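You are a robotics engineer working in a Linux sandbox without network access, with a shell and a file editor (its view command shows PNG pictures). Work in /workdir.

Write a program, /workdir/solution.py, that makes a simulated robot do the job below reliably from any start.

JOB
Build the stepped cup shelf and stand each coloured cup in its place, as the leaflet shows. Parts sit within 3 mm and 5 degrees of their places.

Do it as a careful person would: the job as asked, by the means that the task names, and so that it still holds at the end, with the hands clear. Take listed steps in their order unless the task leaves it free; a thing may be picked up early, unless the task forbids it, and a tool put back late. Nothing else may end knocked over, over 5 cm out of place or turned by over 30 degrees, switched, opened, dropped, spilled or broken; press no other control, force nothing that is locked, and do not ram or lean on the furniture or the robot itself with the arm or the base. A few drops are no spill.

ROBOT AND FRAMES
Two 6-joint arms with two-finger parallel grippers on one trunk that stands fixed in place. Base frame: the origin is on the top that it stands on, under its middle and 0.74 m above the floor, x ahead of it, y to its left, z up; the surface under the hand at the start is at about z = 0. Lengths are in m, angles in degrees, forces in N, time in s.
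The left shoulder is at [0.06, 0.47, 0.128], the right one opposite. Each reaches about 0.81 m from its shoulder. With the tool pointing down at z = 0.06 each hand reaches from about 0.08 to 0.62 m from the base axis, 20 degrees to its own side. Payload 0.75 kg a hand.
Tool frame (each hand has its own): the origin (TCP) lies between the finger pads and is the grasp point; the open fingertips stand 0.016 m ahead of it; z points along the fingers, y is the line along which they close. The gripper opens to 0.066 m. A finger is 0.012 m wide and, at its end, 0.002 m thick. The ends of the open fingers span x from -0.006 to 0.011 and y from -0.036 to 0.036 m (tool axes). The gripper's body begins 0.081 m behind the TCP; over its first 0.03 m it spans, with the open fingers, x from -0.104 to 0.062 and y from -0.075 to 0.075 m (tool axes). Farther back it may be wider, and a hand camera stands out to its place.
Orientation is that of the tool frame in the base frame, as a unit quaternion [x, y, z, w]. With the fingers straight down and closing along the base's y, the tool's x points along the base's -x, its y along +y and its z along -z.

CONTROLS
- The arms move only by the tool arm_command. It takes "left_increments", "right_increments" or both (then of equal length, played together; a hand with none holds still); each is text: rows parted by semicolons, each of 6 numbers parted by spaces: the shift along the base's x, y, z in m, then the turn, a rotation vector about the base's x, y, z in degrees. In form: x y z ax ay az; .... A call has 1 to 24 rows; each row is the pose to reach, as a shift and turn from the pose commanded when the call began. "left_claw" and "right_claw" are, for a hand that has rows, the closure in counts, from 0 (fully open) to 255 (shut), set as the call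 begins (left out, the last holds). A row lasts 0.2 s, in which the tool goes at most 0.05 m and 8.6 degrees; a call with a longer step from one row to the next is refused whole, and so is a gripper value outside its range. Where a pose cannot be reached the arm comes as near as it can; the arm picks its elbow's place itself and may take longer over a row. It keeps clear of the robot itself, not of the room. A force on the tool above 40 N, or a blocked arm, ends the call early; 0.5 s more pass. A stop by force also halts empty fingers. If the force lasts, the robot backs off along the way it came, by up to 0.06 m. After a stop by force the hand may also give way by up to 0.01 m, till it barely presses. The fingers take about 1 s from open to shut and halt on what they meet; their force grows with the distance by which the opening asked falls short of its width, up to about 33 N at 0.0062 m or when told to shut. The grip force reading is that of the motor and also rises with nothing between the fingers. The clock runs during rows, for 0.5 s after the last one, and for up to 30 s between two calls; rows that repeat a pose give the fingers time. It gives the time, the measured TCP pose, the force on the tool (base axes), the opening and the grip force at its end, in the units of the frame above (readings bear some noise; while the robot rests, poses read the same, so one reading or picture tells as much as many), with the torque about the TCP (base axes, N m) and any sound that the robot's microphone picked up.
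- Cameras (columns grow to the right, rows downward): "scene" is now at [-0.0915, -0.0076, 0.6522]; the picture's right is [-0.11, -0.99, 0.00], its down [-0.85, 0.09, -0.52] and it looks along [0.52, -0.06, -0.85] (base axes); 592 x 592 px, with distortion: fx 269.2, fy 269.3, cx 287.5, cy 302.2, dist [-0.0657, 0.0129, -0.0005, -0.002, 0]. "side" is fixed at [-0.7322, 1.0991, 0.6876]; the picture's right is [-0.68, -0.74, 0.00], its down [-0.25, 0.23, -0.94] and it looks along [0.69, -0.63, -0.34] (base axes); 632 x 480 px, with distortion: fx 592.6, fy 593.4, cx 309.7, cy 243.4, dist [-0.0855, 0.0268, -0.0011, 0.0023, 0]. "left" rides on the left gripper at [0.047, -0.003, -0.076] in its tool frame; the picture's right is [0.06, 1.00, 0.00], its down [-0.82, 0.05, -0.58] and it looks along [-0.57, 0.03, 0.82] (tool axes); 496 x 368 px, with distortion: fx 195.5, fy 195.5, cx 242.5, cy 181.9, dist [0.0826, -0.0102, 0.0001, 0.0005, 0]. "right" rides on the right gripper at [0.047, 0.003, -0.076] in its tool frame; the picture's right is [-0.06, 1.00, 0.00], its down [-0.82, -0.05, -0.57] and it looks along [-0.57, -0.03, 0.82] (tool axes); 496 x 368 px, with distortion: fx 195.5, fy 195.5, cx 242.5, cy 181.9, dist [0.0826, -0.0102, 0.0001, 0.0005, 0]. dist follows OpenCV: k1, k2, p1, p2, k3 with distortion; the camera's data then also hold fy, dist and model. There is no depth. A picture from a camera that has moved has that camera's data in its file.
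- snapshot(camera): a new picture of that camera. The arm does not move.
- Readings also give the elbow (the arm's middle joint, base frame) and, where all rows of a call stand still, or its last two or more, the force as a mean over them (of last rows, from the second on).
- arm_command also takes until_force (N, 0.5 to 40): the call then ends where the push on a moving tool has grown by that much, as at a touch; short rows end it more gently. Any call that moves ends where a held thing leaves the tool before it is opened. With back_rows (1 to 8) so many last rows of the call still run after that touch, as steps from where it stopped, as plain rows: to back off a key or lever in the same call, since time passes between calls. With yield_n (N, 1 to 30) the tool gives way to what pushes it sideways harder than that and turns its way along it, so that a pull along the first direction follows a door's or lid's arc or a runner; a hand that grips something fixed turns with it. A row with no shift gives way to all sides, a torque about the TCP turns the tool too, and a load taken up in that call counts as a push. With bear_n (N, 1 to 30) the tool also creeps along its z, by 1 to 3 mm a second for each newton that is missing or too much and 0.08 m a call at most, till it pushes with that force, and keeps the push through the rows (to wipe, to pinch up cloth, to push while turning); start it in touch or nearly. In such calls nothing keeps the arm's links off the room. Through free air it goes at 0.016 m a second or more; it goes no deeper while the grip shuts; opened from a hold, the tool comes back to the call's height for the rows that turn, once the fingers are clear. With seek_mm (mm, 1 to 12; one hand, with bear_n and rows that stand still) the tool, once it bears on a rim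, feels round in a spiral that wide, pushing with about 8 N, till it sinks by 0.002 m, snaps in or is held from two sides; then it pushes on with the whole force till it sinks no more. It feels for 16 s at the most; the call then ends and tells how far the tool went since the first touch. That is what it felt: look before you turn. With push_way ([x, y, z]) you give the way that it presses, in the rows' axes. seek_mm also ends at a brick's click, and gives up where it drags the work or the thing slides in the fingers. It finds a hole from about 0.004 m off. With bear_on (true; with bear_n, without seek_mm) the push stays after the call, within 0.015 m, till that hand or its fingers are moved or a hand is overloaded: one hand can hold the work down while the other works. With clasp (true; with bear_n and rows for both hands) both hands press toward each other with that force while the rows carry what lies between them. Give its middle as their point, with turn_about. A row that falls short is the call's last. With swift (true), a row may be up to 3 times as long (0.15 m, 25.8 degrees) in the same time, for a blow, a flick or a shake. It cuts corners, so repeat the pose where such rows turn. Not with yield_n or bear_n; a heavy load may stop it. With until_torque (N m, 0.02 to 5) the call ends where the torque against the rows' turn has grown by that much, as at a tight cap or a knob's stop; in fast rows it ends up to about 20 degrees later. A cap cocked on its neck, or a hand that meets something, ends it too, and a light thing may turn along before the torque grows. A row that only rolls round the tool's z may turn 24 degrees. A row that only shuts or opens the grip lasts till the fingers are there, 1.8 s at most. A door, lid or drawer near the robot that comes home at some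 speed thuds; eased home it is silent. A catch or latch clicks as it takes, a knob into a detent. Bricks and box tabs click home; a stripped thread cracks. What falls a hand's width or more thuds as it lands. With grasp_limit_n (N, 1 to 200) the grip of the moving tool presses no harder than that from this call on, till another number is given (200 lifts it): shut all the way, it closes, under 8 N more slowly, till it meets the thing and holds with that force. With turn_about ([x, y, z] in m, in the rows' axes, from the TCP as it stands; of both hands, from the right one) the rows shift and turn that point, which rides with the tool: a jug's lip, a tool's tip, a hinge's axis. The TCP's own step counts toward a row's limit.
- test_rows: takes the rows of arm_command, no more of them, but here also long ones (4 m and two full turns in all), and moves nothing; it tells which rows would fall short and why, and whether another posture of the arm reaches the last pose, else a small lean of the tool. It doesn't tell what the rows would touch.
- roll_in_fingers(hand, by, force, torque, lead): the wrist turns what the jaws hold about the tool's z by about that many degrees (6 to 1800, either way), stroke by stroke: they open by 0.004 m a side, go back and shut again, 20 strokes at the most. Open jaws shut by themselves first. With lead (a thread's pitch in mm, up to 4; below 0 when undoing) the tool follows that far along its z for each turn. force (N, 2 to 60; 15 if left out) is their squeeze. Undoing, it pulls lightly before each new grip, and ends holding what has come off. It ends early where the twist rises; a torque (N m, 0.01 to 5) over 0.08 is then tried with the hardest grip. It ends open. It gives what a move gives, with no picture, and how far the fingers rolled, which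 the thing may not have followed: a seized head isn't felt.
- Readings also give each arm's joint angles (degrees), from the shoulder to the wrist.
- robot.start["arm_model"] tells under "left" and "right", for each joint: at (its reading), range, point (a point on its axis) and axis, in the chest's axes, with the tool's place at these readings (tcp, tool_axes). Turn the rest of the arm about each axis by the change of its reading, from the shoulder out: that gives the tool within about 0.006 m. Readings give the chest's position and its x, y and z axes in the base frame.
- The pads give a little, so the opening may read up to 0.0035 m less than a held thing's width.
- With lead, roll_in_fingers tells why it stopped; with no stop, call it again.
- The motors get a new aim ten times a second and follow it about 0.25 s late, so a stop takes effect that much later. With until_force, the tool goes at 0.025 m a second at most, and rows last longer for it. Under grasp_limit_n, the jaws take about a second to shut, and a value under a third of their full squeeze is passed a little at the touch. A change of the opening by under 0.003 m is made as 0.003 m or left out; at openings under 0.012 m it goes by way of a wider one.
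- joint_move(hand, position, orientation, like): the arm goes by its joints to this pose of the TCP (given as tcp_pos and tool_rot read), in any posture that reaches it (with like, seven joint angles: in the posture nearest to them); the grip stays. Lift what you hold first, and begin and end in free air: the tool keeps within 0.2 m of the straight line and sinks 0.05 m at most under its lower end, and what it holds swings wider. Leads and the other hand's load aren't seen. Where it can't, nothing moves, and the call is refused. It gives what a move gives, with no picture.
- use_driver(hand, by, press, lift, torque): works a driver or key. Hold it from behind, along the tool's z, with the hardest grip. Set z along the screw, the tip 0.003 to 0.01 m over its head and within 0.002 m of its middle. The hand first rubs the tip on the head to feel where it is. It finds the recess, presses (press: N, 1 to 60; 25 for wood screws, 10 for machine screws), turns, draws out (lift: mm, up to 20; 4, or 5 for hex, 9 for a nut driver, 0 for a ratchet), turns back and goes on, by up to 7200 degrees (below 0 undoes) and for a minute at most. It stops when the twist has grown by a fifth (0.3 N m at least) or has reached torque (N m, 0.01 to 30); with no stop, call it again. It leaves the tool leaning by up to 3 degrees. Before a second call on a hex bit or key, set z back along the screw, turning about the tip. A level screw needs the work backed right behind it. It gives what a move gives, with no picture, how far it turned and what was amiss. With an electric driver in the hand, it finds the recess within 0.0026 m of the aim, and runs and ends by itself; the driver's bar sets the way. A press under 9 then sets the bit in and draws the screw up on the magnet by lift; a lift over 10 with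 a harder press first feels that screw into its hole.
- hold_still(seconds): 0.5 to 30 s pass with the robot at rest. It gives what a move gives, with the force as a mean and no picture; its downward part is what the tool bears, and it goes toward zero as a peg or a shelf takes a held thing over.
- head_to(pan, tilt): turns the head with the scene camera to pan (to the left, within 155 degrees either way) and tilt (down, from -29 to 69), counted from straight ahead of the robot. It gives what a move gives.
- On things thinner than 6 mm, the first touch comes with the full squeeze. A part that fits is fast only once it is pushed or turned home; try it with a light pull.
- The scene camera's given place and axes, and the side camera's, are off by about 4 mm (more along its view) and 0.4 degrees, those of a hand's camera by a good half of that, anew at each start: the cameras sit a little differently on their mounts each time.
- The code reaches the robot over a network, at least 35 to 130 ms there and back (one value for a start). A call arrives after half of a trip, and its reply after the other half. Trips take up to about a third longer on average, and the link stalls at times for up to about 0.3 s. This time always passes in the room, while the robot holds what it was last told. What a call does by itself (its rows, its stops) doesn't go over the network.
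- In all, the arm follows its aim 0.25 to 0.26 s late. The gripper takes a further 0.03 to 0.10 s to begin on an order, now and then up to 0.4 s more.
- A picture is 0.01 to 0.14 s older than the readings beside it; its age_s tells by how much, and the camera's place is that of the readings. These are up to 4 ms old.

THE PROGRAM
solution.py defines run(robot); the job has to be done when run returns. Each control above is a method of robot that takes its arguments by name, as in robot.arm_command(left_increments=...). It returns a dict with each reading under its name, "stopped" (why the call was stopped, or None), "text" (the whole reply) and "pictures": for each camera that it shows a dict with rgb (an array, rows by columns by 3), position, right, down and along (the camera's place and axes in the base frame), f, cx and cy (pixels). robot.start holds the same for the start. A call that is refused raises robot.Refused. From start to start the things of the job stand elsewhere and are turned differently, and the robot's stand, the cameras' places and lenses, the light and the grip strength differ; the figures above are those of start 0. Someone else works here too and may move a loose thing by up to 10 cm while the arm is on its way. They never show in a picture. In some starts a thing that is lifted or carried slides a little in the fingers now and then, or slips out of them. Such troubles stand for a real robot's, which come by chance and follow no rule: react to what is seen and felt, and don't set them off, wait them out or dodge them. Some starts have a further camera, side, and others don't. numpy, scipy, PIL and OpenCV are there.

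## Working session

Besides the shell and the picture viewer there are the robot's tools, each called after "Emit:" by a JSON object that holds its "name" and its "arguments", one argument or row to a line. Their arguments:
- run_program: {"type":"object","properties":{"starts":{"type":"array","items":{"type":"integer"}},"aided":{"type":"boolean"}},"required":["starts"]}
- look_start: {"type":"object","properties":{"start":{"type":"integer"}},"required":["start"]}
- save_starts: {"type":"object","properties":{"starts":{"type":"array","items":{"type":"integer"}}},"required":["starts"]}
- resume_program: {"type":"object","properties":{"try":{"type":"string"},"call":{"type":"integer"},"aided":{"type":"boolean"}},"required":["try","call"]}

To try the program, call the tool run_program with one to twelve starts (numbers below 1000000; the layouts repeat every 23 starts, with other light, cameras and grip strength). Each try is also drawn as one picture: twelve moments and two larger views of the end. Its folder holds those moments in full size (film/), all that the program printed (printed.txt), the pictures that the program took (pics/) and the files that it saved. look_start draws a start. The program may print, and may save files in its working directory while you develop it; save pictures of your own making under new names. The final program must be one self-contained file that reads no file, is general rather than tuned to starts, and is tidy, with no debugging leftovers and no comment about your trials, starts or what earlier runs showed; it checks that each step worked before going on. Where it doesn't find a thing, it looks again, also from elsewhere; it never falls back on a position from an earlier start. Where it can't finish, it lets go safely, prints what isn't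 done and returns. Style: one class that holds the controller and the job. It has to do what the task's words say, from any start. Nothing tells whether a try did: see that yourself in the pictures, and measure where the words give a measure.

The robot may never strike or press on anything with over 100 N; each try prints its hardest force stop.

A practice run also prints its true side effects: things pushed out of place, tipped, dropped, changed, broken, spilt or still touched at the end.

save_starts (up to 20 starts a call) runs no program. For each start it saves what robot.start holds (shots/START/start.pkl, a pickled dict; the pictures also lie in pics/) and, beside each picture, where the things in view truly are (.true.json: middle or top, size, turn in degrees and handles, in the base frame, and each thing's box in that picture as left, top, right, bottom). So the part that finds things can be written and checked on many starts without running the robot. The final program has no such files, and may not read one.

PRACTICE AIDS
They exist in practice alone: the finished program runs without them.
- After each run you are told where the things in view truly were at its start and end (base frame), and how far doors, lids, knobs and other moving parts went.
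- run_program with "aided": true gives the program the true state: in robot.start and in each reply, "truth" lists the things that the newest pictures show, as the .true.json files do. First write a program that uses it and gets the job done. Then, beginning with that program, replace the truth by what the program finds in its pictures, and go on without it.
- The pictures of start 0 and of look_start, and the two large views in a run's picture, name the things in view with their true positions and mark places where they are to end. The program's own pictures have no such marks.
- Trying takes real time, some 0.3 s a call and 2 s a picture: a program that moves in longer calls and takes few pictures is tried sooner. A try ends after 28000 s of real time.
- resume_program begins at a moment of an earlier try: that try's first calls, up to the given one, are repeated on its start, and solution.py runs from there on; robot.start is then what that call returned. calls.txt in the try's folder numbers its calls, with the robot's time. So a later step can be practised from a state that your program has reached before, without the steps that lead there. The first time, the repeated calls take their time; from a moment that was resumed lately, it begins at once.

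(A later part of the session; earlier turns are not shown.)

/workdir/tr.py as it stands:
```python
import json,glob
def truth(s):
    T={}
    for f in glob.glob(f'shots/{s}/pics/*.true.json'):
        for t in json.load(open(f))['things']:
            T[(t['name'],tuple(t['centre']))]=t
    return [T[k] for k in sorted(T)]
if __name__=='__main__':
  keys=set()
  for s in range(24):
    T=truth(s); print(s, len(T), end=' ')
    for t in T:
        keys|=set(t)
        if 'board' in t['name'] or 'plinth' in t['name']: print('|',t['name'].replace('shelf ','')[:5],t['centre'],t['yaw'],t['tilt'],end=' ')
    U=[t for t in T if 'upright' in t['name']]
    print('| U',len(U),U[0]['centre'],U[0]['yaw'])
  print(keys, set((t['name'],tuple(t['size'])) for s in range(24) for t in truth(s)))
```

```bash
cd /workdir && cat src/g_job.py src/z_run.py
```

```text
    # ------------------------------------------------------------------ handling parts

    def find(self, group, rests, *views):
        """Looks for parts that are not where they were: in the pictures at hand, then from one place after another."""
        if not any(self.locate(view, group, rests) for view in chain(views, self.overviews())):
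            raise RuntimeError(f"the {group[0].kind} part is nowhere to be seen")

    def find_part(self, part, *views):
        if part.state == "racked":
            group, place = self.those("racked"), inv(part.pose) @ self.rack.pose
            self.find(group, [pose(z=8) @ inv(self.rack.pose) @ each.pose for each in group], *views)
            self.rack.pose = part.pose @ place
        else:
            rest = pose(z=6, ry=90) if part.kind == "upright" else pose(z=self.shapes[part.kind].height / 2)
            self.find([part], [rest], *views)

    def inspect(self, arm, part):
        """Measures a part from close by, and returns by how much it has shifted and turned."""
        def tried(place, doubt):
            return self.measure(view, Record(kind=part.kind, pose=place), doubt, [part])

        before, view = part.pose, self.look(arm, part if part.state == "loose" else None)
        doubt = ((2, 2, 1, 2, 2, 2) if part.state == "racked" else (8, 8, 5, 4, 4, 3) if part.kind in BOARDS
                 else (8, 8, 3, 1, 1, 0))
        result = tried(part.pose, doubt)
        for offset in ring(14, 0, 6):
            if result.match < 0.4:
                other = tried(pose(*offset) @ part.pose, (7, 7, *doubt[2:]))
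                result = other if other.match > max(result.match + 0.08, 0.3) else result
        if part.kind in BOARDS and result.match > 0.25:
            # The long edges and some of the slots also match where the board lies far along from there.
            others = [tried(result.places[0] @ pose(x), (4, 4, 4, 3, 3, 2)) for x in range(-110, 111, 10) if x]
            result = max([result, *others], key=lambda other: other.score * (1.05 if other is result else 1))
        if result.match < 0.25:
            self.find_part(part, view)
            raise RuntimeError(f"the {part.kind} part has moved")
        part.pose = result.places[0]
        change = numbers(inv(before) @ part.pose)
        return norm(change[:3]), norm(change[3:])

    def pick(self, plan):
        """Comes down over the part till a look shows it where the fingers are aimed, then grips and lifts it."""
        arm, part, grasp, close = plan.arm, plan.part, plan.grasp, False
        part.pose = part.pose @ pose(rz=plan.turn)
        self.travel(arm, part.pose @ pose(z=HOVER) @ grasp)
        for _ in range(6):
            shift, turn = self.inspect(arm, part)
            ease = self.ease(arm, part.pose @ grasp, self.hand_points(OPENING), self.obstacles(self.without(part)))
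            if turn > 20 or shift > 40 or ease < TIGHT:
                raise RuntimeError(f"the {part.kind} part lies otherwise than planned")
            if close and shift < 3 and turn < 3:
                break
            rise, close = pose(z=14 * close) @ self.tool(arm), shift < 10 and turn < 5
            if close:
                self.settle(arm, part.pose @ pose(z=36) @ grasp, 1.3)
            else:
                self.follow(arm, [rise, part.pose @ pose(z=HOVER) @ grasp])
        else:
            raise RuntimeError(f"the {part.kind} part is not seen clearly")
        self.follow(arm, [part.pose @ grasp], 12)
        if self.miss(arm, part.pose @ grasp)[1] > 4.5:
            raise RuntimeError(f"a finger came down on something beside the {part.kind} part")
        self.claw(arm, 0, CUP_GRIP if part.kind in CUPS else 200)
        if abs(arm.width - (39 if part.kind in CUPS else 57)) > 4:
            raise RuntimeError(f"the fingers have missed the {part.kind} part")
        arm.taken = self.tool(arm)
        slid = numbers(inv(arm.taken) @ part.pose @ grasp)
        arm.held, arm.grip, part.state = part, pose(slid[0], 0, slid[2], ry=slid[4]) @ inv(grasp), "held"
        part.origin = arm.taken @ arm.grip
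        self.follow(arm, [pose(z=HOVER) @ arm.taken], 12)

    def release(self, arm):
        """Opens the hand and lifts it clear."""
        if arm.held:
            arm.held.state, arm.held = "loose", None
        self.claw(arm, OPENING)
        self.follow(arm, [pose(z=HOVER) @ self.tool(arm)], 12)

    def take_back(self, arm):
        """Lets go of the held part where it was taken, with the hand turned as it was then."""
        tool = pose(*(arm.held.origin - arm.taken @ arm.grip)[:3, 3]) @ arm.taken
        self.travel(arm, pose(z=HOVER) @ tool)
        self.follow(arm, [pose(z=2) @ tool], 6)
        arm.held.pose = arm.held.origin
        self.release(arm)

    def put(self, arm):
        """Sets the held part down on the spot that the arm is bound for or, if there is none, in its seat."""
        part, spot, obstacles = arm.held, arm.spot, self.obstacles(self.without(arm.held))
        joined = part.kind not in CUPS if spot is None else part.kind == "upright" and abs(spot[2, 2]) > 0.9

        def goal():
            return self.plinth.pose @ self.seat(part.step) if spot is None else spot

        def tool(lift, x=0, y=0, spin=0):
            return pose(z=lift) @ goal() @ pose(x, y, rz=spin + turn) @ inv(arm.grip)

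        def feasible(*place):
            return self.ease(arm, tool(*place), self.hand_points(OPENING), obstacles, (0,)) > TIGHT

        def look_from(*place):
            self.follow(arm, [tool(*place)])
            seen = self.look(arm).shelf_seen
            if arm.width < 30:
                raise RuntimeError(f"the {part.kind} part has slipped out")
            if spot is not part.origin and not feasible(0):
                arm.spot = part.origin
                raise RuntimeError(f"the {part.kind} part has turned too far in the fingers")
            return seen

        def take_aim():
            seen = look_from(42)
            if spot is not None:
                return
            if part.kind in BOARDS:
                # A board hides what lies under it, so the hand looks from both sides of the shelf.
                seen += sum(look_from(42, 0, y) for y in (75, -75) if feasible(42, 0, y))
            if not seen:
                self.lose_shelf()
            if part.kind in BOARDS:
                self.follow(arm, [tool(28)])
            else:
                look_from(20 if joined else 9)

        def height():
            return self.miss(arm, tool(0))[1]

        _, turn = self.best_turn(arm, part.kind, goal(), inv(arm.grip), obstacles, arm.joints)
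        self.travel(arm, tool(46))
        for offer in OFFERS:
            take_aim()
            if not joined:
                self.settle(arm, tool(1.5), 0.6 if spot is None else 2, 1.3)
                return self.let_go(arm)
            # The first push is a light one, so that a tenon that misses its slot does no harm.
            self.settle(arm, tool(15.5, *offer), 0.8)
            self.follow(arm, [tool(3, *offer)], 4)
            if height() < 9:
                self.follow(arm, [tool(-2.5, *offer)], 4)
            if height() < 4:
                return self.let_go(arm)
            self.doubt_shelf(0.4)
        arm.spot = part.origin
        raise RuntimeError(f"the {part.kind} part does not go home")

    def let_go(self, arm):
        """Releases a part that has been set down; in its seat it counts as built in if it is seen to sit there."""
        part = arm.held
        self.release(arm)
        if arm.spot is not None:
            return
        doubt = (2, 2, 2, 1, 1, 0) if part.kind in CUPS else (2, 2, 3, 2, 2, 2)
        for shift in ((0, 0, 0), (0, 40, 25), (0, -80, 0)):
            if any(shift):
                self.follow(arm, [pose(*self.plinth.pose[:3, :3] @ shift) @ self.tool(arm)])
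            result = self.refit(self.look(arm, part), [part], doubt)
            if result.match > 0.25:
                break
        else:
            return self.find_part(part)
        part.pose, seat = result.places[0], self.plinth.pose @ self.seat(part.step)
        error, tilt = (part.pose - seat)[:3, 3], norm(part.pose[:2, 2])
        part.seatings += 1
        allowed = min(1.1 + 0.3 * part.seatings, 2.3) if part.kind in CUPS else 4
        if norm(error[:2]) < allowed and -6 < error[2] < 5 - tilt * self.shapes[part.kind].radius and tilt < 0.07:
            part.pose, part.state = seat, "built"

    def carry(self, plan, spot=None):
        plan.arm.spot, plan.arm.setbacks = spot, 0
        plan.part.failures.append((plan.arm.name, plan.lean))
        self.pick(plan)
        self.put(plan.arm)
        plan.part.failures.pop()

    def put_aside(self, part, reserved, limit=np.inf):
        """Moves a part to a better spot on the table, and tells whether there was one."""
        found = self.plan_aside(part, reserved, limit)
        if found:
            self.carry(*found)
        return bool(found)

    def choose(self, step):
        """The way to do a step, with whichever of the like parts is easy to get at; failing that, room is made."""
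        kind, seat, best = STEPS[step][0], self.plinth.pose @ self.seat(step), None
        choice = [part for part in self.those("loose", "racked") if part.kind == kind]
        choice = [part for part in choice if norm((part.pose - seat)[:3, 3]) < 40] or choice
        choice.sort(key=lambda part: (part.state != "loose", len(part.failures) // 2, part.step != step,
                                      norm((part.pose - self.plinth.pose)[:2, 3])))
        for plan in filter(None, (self.plan(part, part.pose, seat, self.without(part)) for part in choice)):
            best = min(best or plan, plan, key=lambda plan: plan.cost)
            if plan.cost < 0.6:
                break
        if best:
            for part in choice:
                part.step = best.part.step if part.step == step else part.step
            best.part.step = step
            return best
        apart = sorted(((norm((part.pose - choice[0].pose)[:2, 3]), part) for part in self.those("loose")
                        if part.kind != "upright"), key=lambda entry: entry[0])
        if not any(self.put_aside(part, [self.site]) for distance, part in apart[:3] if distance < 170):
            raise RuntimeError(f"neither hand gets at the {kind} part")

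    def build_in(self, step):
        """Tells whether the step is done; if it is not, carries its part to the seat."""
        if any(part.step == step for part in self.those("built")):
            return True
        plan = self.choose(step)
        if not plan:
            return False
        kind, seat = plan.part.kind, self.plinth.pose @ self.seat(step)
        if kind in BOARDS:
            # With the hand still empty, a look from where the board is to go tells how the arm errs there.
            _, turn = self.best_turn(plan.arm, kind, seat, plan.grasp, self.obstacles(self.parts))
            self.travel(plan.arm, seat @ pose(z=35, rz=turn) @ plan.grasp)
            self.look(plan.arm, self.plinth)
        self.carry(plan)
        return False

    # ------------------------------------------------------------------ the plinth

    def hover_over_shelf(self, arm, distance, lean, roll):
        toward = (self.plinth.pose - arm.shoulder)[:2, 3]
        top = max(part.pose[2, 3] for part in self.those("built"))
        tool = pose(*self.plinth.pose[:2, 3], 0.7 * top, rz=np.degrees(np.arctan2(toward[1], toward[0])))
        tool = tool @ pose(ry=180 - lean - max(norm(toward) - 600, 0) / 12) @ pose(rz=roll)
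        tool = tool @ pose(*-arm.mount[:3, 3] - distance * SIGHT)
        self.travel(arm, self.frames(arm, self.raised(arm, tool, 0) + arm.offsets[:6])[-1], 205)

    def calibrate(self, arm):
        """Looks at the plinth from several sides, which tells how far the arm's readings are off."""
        for viewpoint in VIEWPOINTS:
            self.hover_over_shelf(arm, *viewpoint)
            view = self.look(arm, self.plinth)
        if self.measure(view, self.plinth, (1, 1, 1, 0.3, 0.3, 0.3)).places[0][:2, 0] @ self.plinth.pose[:2, 0] < 0:
            self.plinth.pose = self.plinth.pose @ pose(rz=180)
        return True

    def find_shelf(self):
        """Finds the shelf anew after it has shifted: near where it was, or else anywhere."""
        arm = min(self.arms, key=lambda arm: (bool(arm.held), norm((self.tool(arm) - self.plinth.pose)[:2, 3])))
        self.doubt_shelf(5)
        self.hover_over_shelf(arm, *VIEWPOINTS[0])
        if not self.register(arm, self.hand_view(arm)):
            shelf, before = sorted(self.those("built"), key=lambda part: part.pose[2, 3]), self.plinth.pose
            rests = [pose(z=12) @ inv(before) @ part.pose for part in shelf]
            self.find(shelf, rests)
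            base = upright_at(self.plinth.pose, 0) @ pose(rz=180 * (self.plinth.pose[:2, 0] @ before[:2, 0] < 0))
            for part, rest in zip(shelf, rests):
                part.pose = base @ rest
            self.hover_over_shelf(arm, *VIEWPOINTS[0])
            self.look(arm, self.plinth)
        self.shelf_lost, self.shelf_sure = False, True

    def slide_plinth(self):
        """Tells whether both arms reach the plinth; if not, clears a part out of its way or pulls at one end."""
        (x, y), side = self.plinth.pose[:2, 3], self.plinth.pose[1, 0]
        if SITE_X[0] - 20 < x < SITE_X[-1] + 25 and abs(y - SITE_Y - 10 * side) < 28 and abs(side) > 0.975:
            self.site = self.plinth.pose
            return True
        for path, in_the_way in self.plan_slide():
            self.site = path[-1]
            if in_the_way and self.put_aside(in_the_way[0], path):
                return False
            stroke = not in_the_way and self.plan_stroke(path)
            if stroke:
                self.drag(path, *stroke)
                return False
        raise RuntimeError("the plinth cannot be moved within reach of both hands")

    def drag(self, path, arm, pinch, count):
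        """Pinches the plinth between its end and the end slot, and draws it along the path."""
        self.travel(arm, pose(z=35) @ self.plinth.pose @ pinch)
        self.look(arm, self.plinth)
        self.claw(arm, 19.5)
        self.settle(arm, pose(z=13) @ self.plinth.pose @ pinch, 0.9)
        self.follow(arm, [self.plinth.pose @ pinch], 6)
        if self.miss(arm, self.plinth.pose @ pinch)[1] > 3.5:
            raise RuntimeError("the finger has missed the plinth's slot")
        self.claw(arm, 0)
        self.shelf_lost = True
        self.follow(arm, [place @ pinch for place in path[1:count]], 10)
        self.follow(arm, [self.tool(arm)])
        self.plinth.pose = upright_at(self.tool(arm) @ inv(pinch), 12)
        self.claw(arm, 17)
        self.recover()

    def make_room(self):
        """Moves a part that the grown shelf would keep the hands from; tells whether there is none."""
        self.site = self.plinth.pose
        for part in (part for part in self.those("loose") if part.kind != "upright"):
            plan = self.plan_later(part, part.pose)
            cost = plan.cost if plan else np.inf
            if cost > (0.5 if part.kind in CUPS else 0.4) and self.put_aside(part, [self.site], cost - 0.12):
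                return False
        return True

    # ------------------------------------------------------------------ the job

    def recover(self):
        """Gets the hands clear, finds what has been lost, and puts down what is still held."""
        for arm in self.arms:
            part = arm.held
            if part and arm.width < 30:
                fallen = norm((part.pose - part.origin)[:2, 3]) > 25
                self.release(arm)
                part.pose = part.origin
                if fallen:
                    self.find_part(part)
            elif not self.parked(arm):
                if not part and arm.width > 30:
                    self.claw(arm, OPENING)
                self.follow(arm, [pose(z=40) @ self.tool(arm)], 8)
                if not part:
                    self.claw(arm, OPENING)
        if self.shelf_lost:
            self.find_shelf()
        for arm in self.arms:
            if arm.held:
                arm.setbacks += 1
                if arm.setbacks > 2:
                    if arm.spot is not None:
                        self.clutter |= np.hypot(MAP_X - arm.spot[0, 3], MAP_Y - arm.spot[1, 3]) < 10
                    arm.spot = arm.held.origin
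                if arm.spot is arm.held.origin and (arm.held.kind != "upright" or arm.setbacks > 4):
                    self.take_back(arm)
                else:
                    self.put(arm)

    def persist(self, attempt, *arguments, tries=12):
        """Repeats an attempt till it tells that it is done, and recovers from whatever goes wrong in it."""
        for _ in range(tries):
            try:
                self.shelf_sure = False
                if self.trouble:
                    self.recover()
                self.trouble = None
                if attempt(*arguments):
                    return
            except self.mishaps as error:
                self.trouble = error
        raise RuntimeError(self.trouble or "it takes too many tries")

    def assign(self):
        """Gives each cup and board its step; of the white cups the one nearer the shelf goes first."""
        for part in sorted(self.those("loose"), key=lambda part: norm(part.pose[:2, 3] - (SITE_X[1], SITE_Y))):
            taken = [other.step for other in self.parts]
            part.step = next(step for step, (kind, _, _) in enumerate(STEPS) if kind == part.kind and step not in taken)

    def build(self):
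        self.survey()
        self.assign()
        for arm in self.arms[::-1]:
            self.persist(self.calibrate, arm)
        self.persist(self.slide_plinth, tries=24)
        for step, (kind, _, _) in enumerate(STEPS):
            if step == 0 or kind in ("long", "medium"):
                with suppress(RuntimeError):
                    self.persist(self.make_room, tries=8)
            self.persist(self.build_in, step)

    def work(self):
        """Does as much of the job as can be done, takes the hands clear, and tells what is left."""
        try:
            self.build()
        except self.mishaps as error:
            print(f"Cannot go on: {error}.")
        for arm in self.arms * 3:
            with suppress(*self.mishaps):
                if arm.held:
                    self.take_back(arm)
                self.park(arm)
        done = [part.step for part in self.those("built")]
        left = [f"{step + 1} ({kind})" for step, (kind, _, _) in enumerate(STEPS) if step not in done]
        print(f"Steps not done: {', '.join(left)}" if left else "The shelf is built, with the cups in their places.")


def run(robot):
    ShelfBuilder(robot).work()
```

```bash
cd /workdir && cat src/e_arm.py
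```

```text
    # ------------------------------------------------------------------ the arms

    def make_arm(self, name, side):
        arm = Record(name=name, shoulder=pose(60, 470 * side, 128), offsets=np.zeros(12), bias=np.zeros(6),
                     shifts=[], held=None, grip=None, taken=None, spot=None, setbacks=0, adrift=False)
        self.heed(arm, self.robot.start)
        arm.mount = inv(self.frames(arm, arm.joints)[-1]) @ self.make_view(self.robot.start["pictures"][name]).eye
        self.guess_command(arm)
        return arm

    @staticmethod
    def frames(arm, joints):
        frames = [arm.shoulder]
        for (link, axis), angle in zip(LINKS, joints):
            frames.append(frames[-1] @ pose(*link, *np.eye(3)[axis] * angle))
        return frames[1:]

    @staticmethod
    def inverse(arm, tool):
        """The joint angles for a pose; out of reach, the elbow's angle leaves its range."""
        wrist = tool[:3, 3] - LINKS[5][0][2] * tool[:3, 2] - arm.shoulder[:3, 3]
        (ahead, _, rise), lower = LINKS[2][0], LINKS[3][0][2] + LINKS[4][0][2]
        upper, skew = np.hypot(ahead, rise), np.arctan2(ahead, rise)
        bend = np.arccos(np.clip((wrist @ wrist - upper ** 2 - lower ** 2) / (2 * upper * lower), -1, 1))
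        lean = np.arctan2(norm(wrist[:2]), wrist[2]) - np.arctan2(lower * np.sin(bend), upper + lower * np.cos(bend))
        waist, shoulder, elbow = np.degrees([np.arctan2(wrist[1], wrist[0]), lean - skew, bend + skew])
        rest = (pose(rz=waist) @ pose(ry=shoulder + elbow)).T @ tool
        return np.r_[waist, shoulder, elbow, np.degrees([np.arctan2(rest[1, 2], rest[0, 2]),
                                                         np.arccos(np.clip(rest[2, 2], -1, 1)),
                                                         np.arctan2(rest[2, 1], -rest[2, 0])])]

    def sag(self, arm, joints):
        """How far the soft joints give under the arm's weight."""
        frames = self.frames(arm, joints)
        moment = 0.4 * np.cross(frames[5][:3, 2], (0, 0, -1))
        upper, lower = np.sin(np.radians([joints[1] + 11, joints[1] + joints[2]]))
        wrist = moment @ frames[3][:3, 2], moment @ frames[4][:3, 1]
        return np.array([0, 1.2 * upper + 0.6 * lower, 0.5 * lower, *wrist, 0])

    def guess_command(self, arm):
        arm.command = self.frames(arm, arm.joints - self.sag(arm, arm.joints))[-1]

    def tool(self, arm, offsets=None):
        """Where the tool truly is, as far as the pictures have told."""
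        offsets = arm.offsets if offsets is None else offsets
        return self.frames(arm, arm.joints + offsets[:6])[-1] @ pose(*offsets[6:])

    def solve(self, arm, tool):
        """What the joints read when the tool truly has this pose."""
        return self.inverse(arm, tool @ pose(*-arm.offsets[6:])) - arm.offsets[:6]

    def heed(self, arm, reply):
        read = pose(*np.multiply(reply[arm.name + "_tcp_pos"], 1000))
        read[:3, :3] = Rotation.from_quat(reply[arm.name + "_tool_rot"]).as_matrix()
        arm.joints, arm.width = self.inverse(arm, read), reply[arm.name + "_width"] * 1000
        if arm.held:
            arm.held.pose = self.tool(arm) @ arm.grip

    @staticmethod
    def rows(arm, poses):
        """The argument that commands the poses, one to a row; a turn may grow beyond half a circle."""
        rows, before = [], np.zeros(3)
        for aim in poses:
            turn = numbers(aim @ inv(arm.command))[3:]
            before = turn * (1 - 360 / norm(turn)) if norm(turn - before) > 200 else turn
            rows.append(" ".join(f"{number:.5f}" for number in (*(aim - arm.command)[:3, 3] / 1000, *before)))
        return {arm.name + "_increments": "; ".join(rows)}

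    def send(self, arm, poses, **options):
        for first in range(0, len(poses), 24):
            batch = poses[first:first + 24]
            reply = self.robot.arm_command(**self.rows(arm, batch), **options)
            self.heed(arm, reply)
            arm.command = batch[-1]
            if reply["stopped"] or "out of reach" in reply["text"]:
                self.guess_command(arm)
                arm.adrift = True
                raise RuntimeError(f"the {arm.name} arm has stopped short: {reply['stopped'] or 'out of reach'}")

    def drive(self, arm, path):
        """Runs the arm through joint readings till it rests, commanding as much more as weight and friction take."""
        poses, push, path = [arm.command], np.zeros(6), np.clip(path, *JOINT_RANGE)
        for before, joints in zip([arm.joints, *path], path):
            push = np.clip(push + 4 * (joints - before), -FRICTION, FRICTION)
            aim = self.frames(arm, joints - self.sag(arm, joints) + arm.bias + push)[-1]
            poses += between(poses[-1], aim, 45, 8)
        self.send(arm, poses[1:] + poses[-1:] * DWELL)
        if norm((self.frames(arm, arm.joints)[-1] - self.frames(arm, path[-1])[-1])[:3, 3]) > 28:
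            arm.adrift = True
            raise RuntimeError(f"the {arm.name} arm is held up")

    def follow(self, arm, stops, step=15):
        """Moves the tool on straight lines through the poses."""
        stops = [self.tool(arm), *stops]
        self.drive(arm, [self.solve(arm, tool) for a, b in zip(stops, stops[1:]) for tool in between(a, b, step, 4)])

    def miss(self, arm, target):
        """How far what the hand holds, or else the fingertips, are from where the target pose puts them."""
        points = moved(arm.grip, self.shapes[arm.held.kind].points) if arm.held else grid((0,), (-30, 30), (16,))
        error = moved(self.tool(arm), points) - moved(target, points)
        return norm(error[:, :2], axis=1).max(), error[:, 2].mean()

    def settle(self, arm, target, tolerance, depth=2.0):
        """Moves through free air to the pose, and again while the readings are too far off, sideways or in height."""
        blocked = 0
        for attempt in range(10):
            self.follow(arm, [target])
            aside, above = self.miss(arm, target)
            if max(aside / tolerance, abs(above) / depth) < 1 + 0.25 * max(attempt - 4, 0):
                return
            blocked = blocked + 1 if above > 5 else 0
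            if blocked > 2:
                break
            if blocked < 2:
                arm.bias = np.clip(arm.bias + 0.3 * np.clip(self.solve(arm, target) - arm.joints, -1, 1), -1, 1)
        if blocked or aside > 4:
            raise RuntimeError(f"the {arm.name} hand does not get to its place")

    def claw(self, arm, opening, force=200):
        self.send(arm, [arm.command], grasp_limit_n=force, **{arm.name + "_claw": round(255 * (1 - opening / OPENING))})

    # ------------------------------------------------------------------ keeping clear

    def obstacles(self, parts):
        """The planes of all the parts' solids, the table and the walls, and where each solid's planes begin."""
        solids = [planes @ inv(part.pose) for part in parts for planes in self.shapes[part.kind].solids]
        solids += [np.array([[-x, -y, 0, 10 - offset]]) for x, y, offset in self.walls] + [np.array([[0, 0, 1, 20]])]
        return np.vstack(solids), np.cumsum([0] + [len(planes) for planes in solids[:-1]])

    @staticmethod
    def gaps(points, obstacles):
        """How far the points stay from each solid."""
        planes, starts = obstacles
        return np.maximum.reduceat(planes[:, :3] @ points.T + planes[:, 3:], starts).min(1)

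    def hand_points(self, opening, kind=None, grip=None):
        """Points all over the gripper and what it holds, in the tool's frame."""
        fingers = [grid((low, high), side * (opening / 2 + np.array([0, thick])), (z,))
                   for low, high, thick, z in FINGER_BODY for side in (1, -1)]
        load = [moved(grip, self.shapes[kind].points[::14])] if kind else []
        return np.vstack([*fingers, *load, GRIPPER_BODY])

    def clearance(self, arm, joints, points, obstacles):
        frames = self.frames(arm, joints + arm.offsets[:6])
        return self.gaps(np.vstack([moved(frames[5], points), moved(frames[3], FOREARM)]), obstacles).min()

    def slack(self, joints):
        return min((joints - JOINT_RANGE[0]).min(), (JOINT_RANGE[1] - joints).min())

    def ease(self, arm, tool, points, obstacles, lifts=(0, HOVER)):
        """How well the tool takes a pose and rises from it: 1 with ease, 0 with no margin, below TIGHT not at all."""
        postures = [self.solve(arm, pose(z=lift) @ tool) for lift in lifts]
        ease = min(1, *(self.slack(joints) / 15 for joints in postures))
        if ease > TIGHT:
            ease = min(ease, *((self.clearance(arm, joints, points, obstacles) - 2) / 15 for joints in postures))
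        if ease > TIGHT and not self.permitted(arm, tool, 7):
            return min(ease, 0) if self.permitted(arm, tool, 1) else -1
        return ease

    def raised(self, arm, tool, height):
        """The joints for the pose lifted to a height, and drawn toward the shoulder as far as that takes."""
        tool = pose(z=max(height - tool[2, 3], 0)) @ tool
        inward = (arm.shoulder - tool)[:2, 3]
        for _ in range(40):
            if self.solve(arm, tool)[2] > JOINT_RANGE[0, 2]:
                break
            tool = pose(*inward * 0.015) @ tool
        return np.clip(self.solve(arm, tool), *JOINT_RANGE)

    def way(self, arm, target, height):
        """The joint readings on the way to a pose: up to a height, across and down."""
        stops = [arm.joints, self.raised(arm, self.tool(arm), height), self.raised(arm, target, height),
                 self.solve(arm, target)]
        path = [joints for a, b in zip(stops, stops[1:])
                for joints in np.linspace(a, b, 2 + int(norm((b - a) / (3, 3, 3.3, 5, 5, 5))))[1:]]
        return path[:-1] + [(path[-2] + path[-1]) / 2, path[-1]]

    def permitted(self, arm, tool, margin):
        """Whether the robot lets the tool come this near to its own shoulder, and nearer by the margin."""
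        inward, key = (arm.shoulder - tool)[:2, 3], (arm.name, margin, *self.solve(arm, tool).round())
        if norm(inward) < 225 and key not in self.permits:
            path = np.array(self.way(arm, pose(*margin * inward / norm(inward)) @ tool, 200))
            poses = [self.frames(arm, joints)[-1] for joints in path[np.linspace(0, len(path) - 1, 24).astype(int)]]
            answer = self.robot.test_rows(**self.rows(arm, poses))["text"]
            self.permits[key] = "robot's body" not in answer and "no clear posture" not in answer
        return self.permits.get(key, True)

    def travel(self, arm, target, lowest=100):
        """Brings the tool to a pose, over the height at which it keeps clearest of everything."""
        if arm.adrift:
            self.take_bearings(arm)
        if not np.allclose(target, self.parking(arm)):
            self.park(self.arms[arm is self.arms[0]])
        points = self.hand_points(arm.width, arm.held and arm.held.kind, arm.grip)
        obstacles, ways = self.obstacles(self.without(arm.held)), []
        for height in range(lowest, 400, 35):
            path = self.way(arm, target, height)
            room = np.array([self.clearance(arm, joints, points, obstacles) for joints in path])
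            ways.append(((np.maximum(30 - room, 0) ** 3).sum() / 100 + len(path), path))
            if room.min() > 30:
                break
        self.drive(arm, min(ways, key=lambda way: way[0])[1])

    def take_bearings(self, arm):
        """After a stop the commanded pose is known only roughly; a move by the joints, out in the open, sets it."""
        arm.adrift = False
        self.park(arm)
        self.heed(arm, self.robot.joint_move(hand=arm.name, position=(arm.command[:3, 3] / 1000).tolist(),
                                             orientation=Rotation.from_matrix(arm.command[:3, :3]).as_quat().tolist(),
                                             like=np.insert(arm.joints, 2, 0).tolist()))

    @staticmethod
    def parking(arm):
        return pose(PARKING[0], PARKING[1] * np.sign(arm.shoulder[1, 3]), PARKING[2], ry=180)

    def parked(self, arm):
        return norm((self.tool(arm) - self.parking(arm))[:3, 3]) < 30

    def park(self, arm):
        """Takes the arm out of the other's way and out of the head camera's view."""
        if not self.parked(arm):
            self.travel(arm, self.parking(arm), 100 if self.table is not None else 300)

    # ------------------------------------------------------------------ the hand cameras

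    def hand_view(self, arm):
        """A picture from the hand, with the fingers masked; it tells how the camera and a held part sit."""
        view = self.make_view(self.robot.snapshot(camera=arm.name)["pictures"][arm.name])
        tool = self.tool(arm)
        if arm.width > OPENING - 0.5 and len(arm.shifts) < 3:
            view.eye = tool @ arm.mount
            result = self.refit(view, [Record(kind="fingers", pose=tool)], (2.5, 2.5, 2.5, 0, 0, 0), frame=tool)
            if result.match > 0.45:
                arm.shifts.append(numbers(inv(result.places[0]) @ tool)[:3])
        view.eye = tool @ pose(*np.median(arm.shifts or [(0, 0, 0)], 0)) @ arm.mount
        if arm.held:
            self.see_grip(arm, view)
        for piece, side in product(FINGER_SHADE, (1, -1)):
            self.cover(view, view.free, moved(tool, np.add(piece, (0, arm.width / 2, 0)) * (1, side, 1)))
        return view

    def register(self, arm, view):
        """Sets the camera's pose by the shelf, and learns the arm's offsets from that as a Kalman filter does."""
        def shift(x, y, turn):
            return pose(x, y) @ self.plinth.pose @ pose(rz=turn) @ inv(self.plinth.pose)

        shelf, tool, own = self.those("built"), self.tool(arm), np.arange(12) + 12 * (arm is self.arms[1])
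        effect = np.zeros((6, 27))
        effect[:, own] = np.transpose([numbers(inv(self.tool(arm, arm.offsets + unit)) @ tool) for unit in np.eye(12)])
        effect[:, 24:] = np.transpose([numbers(inv(tool) @ shift(*unit) @ tool) for unit in np.eye(3)])
        root = np.linalg.cholesky(effect @ self.covariance @ effect.T + np.diag(LEEWAY) ** 2)
        result = self.fit(view, shelf, tool, root)
        if result.count < 40 or result.match < 0.25:
            return False
        self.covariance[own, own] += np.square(ARM_DRIFT)
        self.doubt_shelf(0.1)
        effect = inv(root) @ effect
        news, evidence = result.certainty - 0.99 * np.eye(6), result.certainty @ result.state
        # If the picture differs too much from what was expected, the shelf has been nudged.
        if evidence @ inv(news + news @ effect @ self.covariance @ effect.T @ news) @ evidence > 40:
            self.doubt_shelf(2)
        self.covariance = inv(inv(self.covariance) + effect.T @ news @ effect)
        change, camera = self.covariance @ effect.T @ evidence, inv(tool) @ view.eye
        for each, offsets in zip(self.arms, change[:24].reshape(2, 12)):
            each.offsets += offsets
        motion = shift(*change[24:])
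        for part in shelf:
            part.pose = motion @ part.pose
        view.eye = self.tool(arm) @ camera
        return True

    def doubt_shelf(self, shift):
        """Allows for the shelf having shifted by about so much."""
        self.covariance[24:, 24:] += np.diag((shift, shift, shift / 3.5)) ** 2

    def see_grip(self, arm, view):
        """Measures how the held part sits in the fingers, in which it may have turned or slid down."""
        tool, part, best = self.tool(arm), arm.held, 0.17
        believed, doubt = tool @ arm.grip, np.array((4, 0.8, 5, 1, 1.5 if part.kind in CUPS else 4, 1))
        for drop, scale in ((0, 1), (0, 2.5), (8, 1.5), (16, 1.5), (24, 1.5)):
            model = Record(kind=part.kind, pose=pose(z=-drop) @ believed)
            result = self.refit(view, [model], doubt * scale, [part], tool @ pose(z=8))
            if result.match > best + 0.08:
                best, arm.grip = result.match, inv(tool) @ result.places[0]
            if best > 0.45:
                break
        part.pose = tool @ arm.grip

    def lose_shelf(self):
        """Has the shelf looked for, unless that has just been done."""
        if not self.shelf_sure:
            self.shelf_lost = True
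            raise RuntimeError("the shelf is not where it was")

    def look(self, arm, focus=None):
        """Takes a picture from the hand and brings what is held, the shelf and the loose things nearby up to date.

        The part in focus is left to the caller, but for the plinth: that has to be seen.
        """
        view = self.hand_view(arm)
        near = self.site is not None and not self.shelf_lost and norm((self.plinth.pose - view.eye)[:2, 3]) < 380
        view.shelf_seen = (focus is self.plinth or near) and self.register(arm, view)
        if focus is self.plinth and not view.shelf_seen:
            self.lose_shelf()
        if arm.held:
            arm.held.pose = self.tool(arm) @ arm.grip
        for group in [self.those("racked"), *([part] for part in self.those("loose"))]:
            if any(norm((part.pose - view.eye)[:3, 3]) < 330 for part in group) and group[0] is not focus:
                result = self.refit(view, group, (6, 6, 1.5, 0.7, 0.7, 2))
                if result.count > 25 and result.match > 0.35:
                    for part, place in zip(group, result.places):
                        part.pose = place
        return view
```

```bash
cd /workdir && cat src/z_dbg.py; cat mk.py; ls runs/028_start107 runs/028_start107/pics | head -80; cat runs/028_start107/printed.txt
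```

```text
# ---------------------------------------------------------------- DEBUG
import sys, pickle, time, base64, zlib, traceback
np.set_printoptions(precision=1, suppress=True, linewidth=220)
LOG = open("log.txt", "w")


class Spy:
    def __init__(s, robot, count):
        s.r, s.start, s.Refused, s.n, s.last, s.truth, s.pics, s.calls = robot, robot.start, robot.Refused, count, robot.start, robot.start.get("truth"), 0, []

    def __getattr__(s, name):
        def call(**k):
            try:
                r = getattr(s.r, name)(**k)
            except s.r.Refused as e:
                s.n += 1
                log("REFUSED", name, e)
                raise
            s.n += 1
            s.calls.append((s.n, name, k, {a: b for a, b in r.items() if a not in ("pictures", "text")}))
            if "left_tcp_pos" in r: s.last = r
            if name == "snapshot": s.truth = r.get("truth"); s.picture = r["pictures"][k["camera"]]
            if r.get("stopped") or "sound" in r: log("STOP", name, r.get("stopped"), r.get("sound"))
            elif name in ("arm_command", "test_rows"):
                for line in r["text"].split("\n"):
                    if any(w in line for w in ("short", "commanded", "reach", "sound", "thud")) and (name == "arm_command" or "body" in line): log("TEXT", name, line[:200])
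            return r
        return call


def log(*a):
    print(f"[{SPY.n} {SPY.last.get('t', 0):.0f}]", *a, file=LOG, flush=True)


class Debug(ShelfBuilder):
    fits = []

    def fit(self, view, parts, *a):
        r = super().fit(view, parts, *a)
        if not hasattr(view, "fits"): view.fits = []
        view.fits.append(r)
        if view is getattr(self, "lastview", None) and r.count and sys._getframe(2).f_code.co_name not in ("slots", "locate", "tried") and sys._getframe(3).f_code.co_name != "locate" and sys._getframe(4).f_code.co_name != "locate" and len(view.fits) < 12:
            log("   fit", parts[0].kind, len(parts), "m%.2f n%.0f" % (r.match, r.count), "" if r.edge is None else numbers(inv(parts[0].pose) @ r.places[0]))
        return r

    def flush(self):
        view = getattr(self, "lastview", None)
        if view is not None:
            im = cv2.resize((255 * (view.image / 255.) ** 0.7).astype(np.uint8), None, fx=2, fy=2, interpolation=cv2.INTER_CUBIC)
            for f in getattr(view, "fits", []):
                if f.edge is not None:
                    for p, g in zip(f.edge.pixels, f.edge.votes / f.edge.weight):
                        cv2.circle(im, tuple(((p + 0.5) * 8 - 2).round().astype(int)), 4, (0, 255, 0) if g > 0.25 else (0, 120, 255), -1, cv2.LINE_AA, 2)
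            cv2.putText(im, str(view.number), (5, 25), 0, 0.9, (255, 0, 255), 2)
            cv2.imwrite(f"o{view.number:04d}.jpg", im[:, :, ::-1], [cv2.IMWRITE_JPEG_QUALITY, 88])
        self.lastview = None

    def state(self):
        return {k: v for k, v in self.__dict__.items() if k not in ("robot", "shapes", "lastview", "mishaps", "trouble")}

    def make_view(self, picture):
        self.flush()
        view = super().make_view(picture)
        view.number = SPY.n
        if hasattr(self, "covariance"):
            self.lastview = view
            small = {k: v for k, v in self.state().items() if k not in ("table", "bare", "clutter")}
            pickle.dump((picture, small, SPY.truth), open(f"p{SPY.n:04d}.pkl", "wb"))
        return view

    def look(self, arm, *a, **k):
        view = super().look(arm, *a, **k)
        log("  look", arm.name, "shelf", getattr(view, "shelf_seen", None), "off", arm.offsets, "w%.1f" % arm.width)
        T = [t for t in SPY.truth or [] if "plinth" in t["name"]]
        if T:
            P = pose(*np.multiply(T[0]["centre"], 1000), rz=T[0]["yaw"])
            if P[:2, 0] @ self.plinth.pose[:2, 0] < 0: P = P @ pose(rz=180)
            log("   plinth true-est", numbers(inv(self.plinth.pose) @ P)[[0, 1, 2, 5]])
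        if arm.held and SPY.truth:
            t = min(SPY.truth, key=lambda t: norm(np.multiply(t["centre"], 1000) - arm.held.pose[:3, 3]))
            log("   held true-est", inv(self.plinth.pose)[:3, :3] @ (np.multiply(t["centre"], 1000) - arm.held.pose[:3, 3]), "yaw %.0f/%.1f tilt %s/%.1f" % (t["yaw"], heading(arm.held.pose), t["tilt"], np.degrees(np.arccos(min(1, abs(arm.held.pose[2, 2]))))))
        return view

    def travel(self, arm, target, *a):
        super().travel(arm, target, *a)
        log("  travel", arm.name, target[:3, 3])

    def settle(self, arm, target, *a):
        n = SPY.n
        try:
            super().settle(arm, target, *a)
        finally:
            log("  settle", SPY.n - n, np.array(self.miss(arm, target)))

    def follow(self, arm, stops, *a):
        super().follow(arm, stops, *a)
        if a: log("  follow", len(stops), "miss", np.array(self.miss(arm, stops[-1])), "F", np.array(SPY.last[arm.name + "_contact_force"]))

    def claw(self, arm, *a):
        super().claw(arm, *a)
        log("  claw", a, "w%.1f" % arm.width, "f", SPY.last[arm.name + "_grasp_force"])

    def pick(self, plan):
        log("PICK", plan.part.kind, plan.arm.name, "lean", plan.lean, "cost %.2f" % plan.cost, plan.part.pose[:3, 3])
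        return super().pick(plan)

    def put(self, arm, *a):
        log("PUT", arm.held.kind, "" if arm.spot is None else arm.spot[:3, 3])
        return super().put(arm, *a)

    def take_back(self, arm):
        log("TAKE BACK", arm.held.kind)
        return super().take_back(arm)

    def let_go(self, arm):
        part = arm.held
        super().let_go(arm)
        r = self.lastview.fits[-1] if getattr(self.lastview, "fits", None) else None
        if arm.spot is None: log("SITS", part.kind, part.state == "built", None if not r or not r.count else np.r_[(inv(self.plinth.pose @ self.seat(part.step)) @ r.places[0])[:3, 3], np.degrees(r.places[0][:2, 2])])

    def inspect(self, arm, part):
        r = super().inspect(arm, part)
        log("  inspect", part.kind, np.array(r))
        return r

    def locate(self, view, group, *a):
        r = super().locate(view, group, *a)
        log("  locate", group[0].kind, r, group[0].pose[:3, 3])
        return r

    def recover(self):
        log("RECOVER")
        try:
            super().recover()
        except RuntimeError as e:
            log("TROUBLE in recover", e)
            print(f"[{SPY.n}] recover", str(e)[:70])
            raise

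    def persist(self, attempt, *arguments, **k):
        def logged(*a):
            self.flush()
            if attempt.__name__ == "build_in" and any(part.step == a[0] for part in self.those("built")): return True
            log("=====", attempt.__name__, *[getattr(x, "name", x) for x in a], "cpu %.0f" % time.process_time())
            pickle.dump((self.state(), attempt.__name__, a), open(f"s{SPY.n:04d}.pkl", "wb"))
            try:
                return attempt(*a)
            except Exception as e:
                log("TROUBLE", e)
                if not isinstance(e, RuntimeError): log(traceback.format_exc()); print("BUG", repr(e))
                print(f"[{SPY.n}]", attempt.__name__[:5], *[getattr(x, "name", x) for x in a], str(e).replace("the ", "").replace("arm did not get there: stopped in", "")[:70])
                raise
        return super().persist(logged, *arguments, **k)


def check(T, b):
    P = [t for t in T if "plinth" in t["name"]]
    if not P: return
    P = pose(*np.multiply(P[0]["centre"], 1000), rz=P[0]["yaw"])
    if P[:2, 0] @ b.plinth.pose[:2, 0] < 0: P = P @ pose(rz=180)
    seats = np.array([b.seat(i)[:3, 3] for i in range(len(STEPS))])
    def errs(P): return [(t, min((moved(inv(P), np.multiply(t["centre"], 1000)) - s for s in seats), key=norm)) for t in T if "plinth" not in t["name"]]
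    P = min((P @ pose(rz=a) for a in np.arange(-.5, .51, .1)), key=lambda P: sum(min(norm(e), 3) ** 2 for t, e in errs(P) if "cup" not in t["name"]))
    log("CHECK", *(f"{t['name'].split()[1][:3]}{e}t{t['tilt']}" for t, e in errs(P)))
    print("worst cup %.1f wood %.1f" % tuple(max([0] + [norm(e) for t, e in errs(P) if ("cup" in t["name"]) == c]) for c in (True, False)), "tilt", max(t["tilt"] for t in T), "built", len(b.those("built")) - 1)


def run(robot):
    global SPY
    SPY = Spy(robot, 0)
    b = Debug(SPY)
    try:
        b.work()
    except Exception:
        log(traceback.format_exc()); print("FAILED", traceback.format_exc()[-150:])
    if SPY.truth is not None:
        SPY.snapshot(camera="scene")
        check(SPY.truth, b)
    b.flush()
    log("FINAL", b.plinth.pose[:3, 3], heading(b.plinth.pose))
    log("END cpu %.0f" % time.process_time())
    print("calls", SPY.n, "t", SPY.last.get("t"))
    pickle.dump(SPY.calls, open("calls.pkl", "wb"))
import sys,glob,base64,zlib,re
import dev
src=open('core.py').read()
if sys.argv[1:2]==['final']:
    src+=open('src/z_run.py').read()
else:
    res='None'
    if len(sys.argv)>2:
        d=glob.glob(f'runs/{sys.argv[1]}*')[0]; n=int(sys.argv[2])
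        res=repr((n,base64.b64encode(zlib.compress(open(f'{d}/s{n:04d}.pkl','rb').read())).decode()))
    src+=open('src/z_dbg.py').read()+f'\nRESUME = {res}\n'
open('solution.py','w').write(src)
runs/028_start107:
calls.txt
film
film.png
pics
printed.txt
solution.py

runs/028_start107/pics:
000_left.json
000_left.png
000_right.json
000_right.png
000_scene.json
000_scene.png
000_side.json
000_side.png
008_scene.json
008_scene.png
012_right.json
012_right.png
016_right.json
016_right.png
020_right.json
020_right.png
027_left.json
027_left.png
030_left.json
030_left.png
034_left.json
034_left.png
038_left.json
038_left.png
041_left.json
041_left.png
048_left.json
048_left.png
057_left.json
057_left.png
060_left.json
060_left.png
068_left.json
068_left.png
079_right.json
079_right.png
081_right.json
081_right.png
088_right.json
088_right.png
101_left.json
101_left.png
115_left.json
115_left.png
121_right.json
121_right.png
137_right.json
137_right.png
141_right.json
141_right.png
146_right.json
146_right.png
152_right.json
152_right.png
159_right.json
159_right.png
161_right.json
161_right.png
167_right.json
167_right.png
174_right.json
174_right.png
180_right.json
180_right.png
183_right.json
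183_right.png
188_right.json
188_right.png
191_right.json
191_right.png
202_right.json
Cannot go on: the long part is not seen clearly.
Steps not done: 6 (long), 7 (upright), 8 (upright), 9 (upright), 10 (green), 11 (yellow), 12 (medium), 13 (upright), 14 (upright), 15 (red), 16 (short), 17 (white)
```

View /workdir/runs/028_start107/film.png

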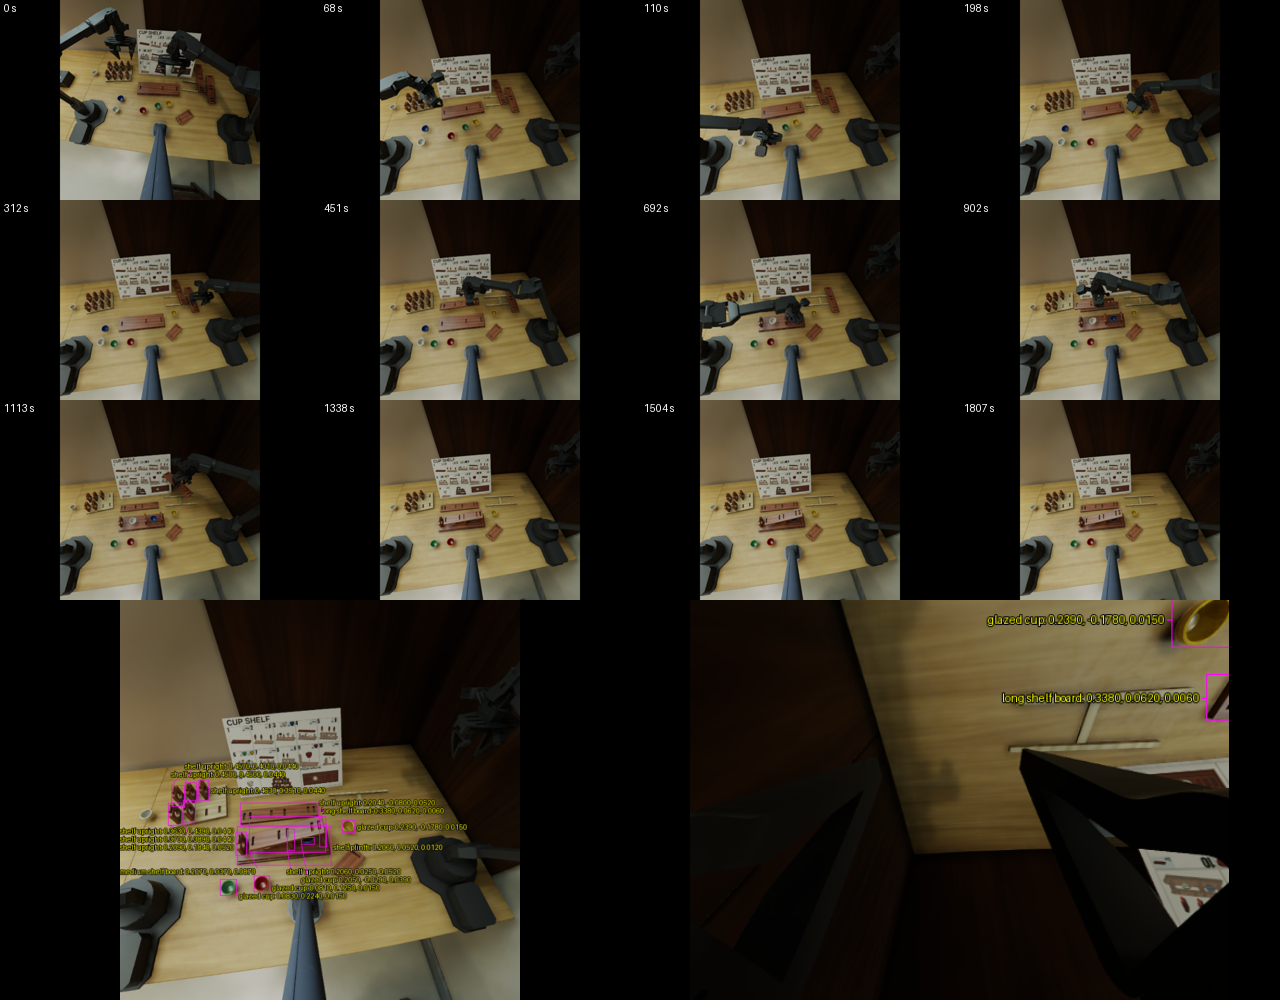

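View /workdir/runs/028_start107/pics/008_scene.png

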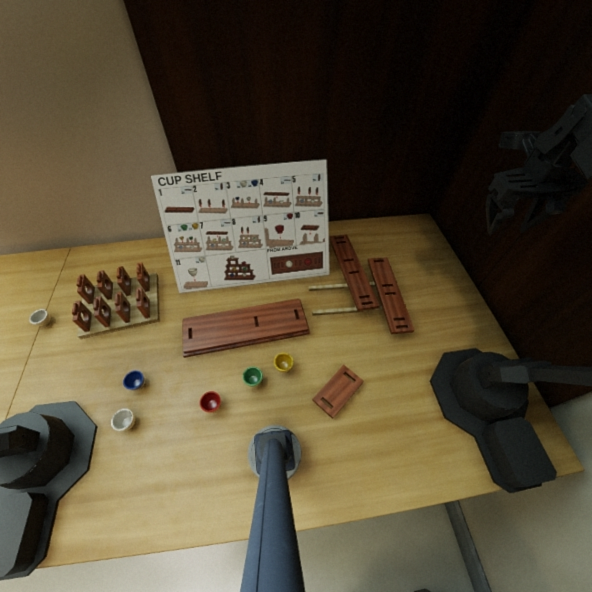

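```bash
cd /workdir && cat t11.py; cat dev.py; cat ed.py; ls shots; cat runs/028_start107/pics/008_scene.json
```

```text
from dev import *
import types
B=ShelfBuilder.__new__(ShelfBuilder); B.shapes=B.make_shapes()
I=[]
loc=B.locate
def locate(v,g,r):
    global out
    ok=loc(v,g,r); d=min((g[0].pose[:3,3]-np.array(t['centre'])*1000 for t in T),key=norm)
    out+=f' |{g[0].kind[:2]} '+' '.join('%.0f/%.0f'%(100*a,100*b) for a,b in B.note[:2])+(' e%.0f'%norm(d) if norm(d)<40 else '')+('' if ok else ' MISSED'); return ok
B.locate=locate; B.robot=Record(head_to=lambda **k:0)
for s in map(int,sys.argv[1:]):
    t0=time.time(); T=truth(s); out=f'{s}'
    v=B.make_view(survey(s)[1][0]['pictures']['scene']); B.overviews=lambda:[v]; B.robot.start=survey(s)[0]; B.arms=[B.make_arm('left',1),B.make_arm('right',-1)]
    for a in B.arms: a.joints=B.inverse(a,pose(280,a.shoulder[1,3]*48/47,300,ry=180))
    B.mask_arms(v)
    B.parts=[B.make_part(k,"fixed",p) for k,p in (('post',pose()),('foot',pose(60,470)),('foot',pose(60,-470)))]; B.plinth=B.make_part("plinth","built",pose(z=12))
    try: B.survey()
    except RuntimeError as e: print(e); B.find_clutter(v)
    print(out,'%.0fs'%(time.time()-t0))
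    pickle.dump({k:getattr(B,k) for k in ('parts','plinth','walls','table','clutter','bare','rack')},open(f'v/w{s}.pkl','wb'))
    im=B.on_map(v,v.image,0).astype(np.uint8); im[~B.bare]//=2; im[B.clutter]=(255,0,255); cv2.imwrite(f'v/w{s}.png',im[::-1,::-1,::-1])
    cv2.imwrite(f'v/d{s}.png',draw(v,[B.refit(v,[p],(.1,)*6) for p in B.parts if p.kind in BOARDS or p.kind=='leaflet'],3)[300:1200,800:])
import glob,pickle,sys,time,os
src=''.join(open(f).read() for f in sorted(glob.glob('/workdir/src/[a-y]_*.py')))
if open('/workdir/core.py').read()!=src: open(f'/workdir/core{os.getpid()}','w').write(src); os.replace(f'/workdir/core{os.getpid()}','/workdir/core.py')
from core import *
np.set_printoptions(precision=2,suppress=True,linewidth=200)
from tr import truth
def survey(s):
    run=glob.glob(f'runs/01[12]_start{s}')[0]; st,log=pickle.load(open(run+'/log.pkl','rb'))
    return st,[r for n,k,r,c in log if n=='snapshot']
def read(r,h):
    T=pose(*np.array(r[h+'_tcp_pos'])*1000); T[:3,:3]=Rotation.from_quat(r[h+'_tool_rot']).as_matrix(); return T
def draw(v,f,s=2,gamma=0.7):
    im=cv2.resize((255*(v.image/255.)**gamma).astype(np.uint8),None,fx=s,fy=s,interpolation=cv2.INTER_CUBIC)
    for e in ([] if f is None else [x.edge for x in f] if isinstance(f,list) else [f.edge]):
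      for p,g in zip(e.pixels,e.votes/e.weight):
        cv2.circle(im,tuple(((p+0.5)*s*4-2).round().astype(int)),4,(0,255,0) if g>0.25 else (0,120,255),-1,cv2.LINE_AA,2)
    return im[:,:,::-1].copy()
def sheet(I,cols,f):
    I=I+[0*I[0]]*(-len(I)%cols); cv2.imwrite(f,np.vstack([np.hstack(I[i:i+cols]) for i in range(0,len(I),cols)]))
def sub(f,a,b,c=1):
    s=open('/workdir/src/'+f).read(); assert a in s,(f,a); open('/workdir/src/'+f,'w').write(s.replace(a,b) if c==0 else s.replace(a,b,c))
def swap(f,start,end,new):
    s=open('/workdir/src/'+f).read(); i=s.index(start); j=len(s) if end is None else s.index(end,i+1); open('/workdir/src/'+f,'w').write(s[:i]+new+s[j:])
0
1
10
11
12
13
14
15
16
17
18
19
2
20
21
22
23
24
25
26
27
28
29
3
30
31
32
33
34
35
36
37
38
39
4
5
6
7
8
9
{"position": [-0.0879, -0.0101, 0.6566], "right": [-0.1385, -0.9904, 0.0], "down": [-0.811, 0.1134, -0.574], "along": [0.5685, -0.0795, -0.8188], "f": 297.0, "cx": 287.5, "cy": 302.2, "fy": 297.1, "dist": [-0.0657, 0.0129, -0.0005, -0.002, 0], "model": "radial", "age_s": 0.025}
```

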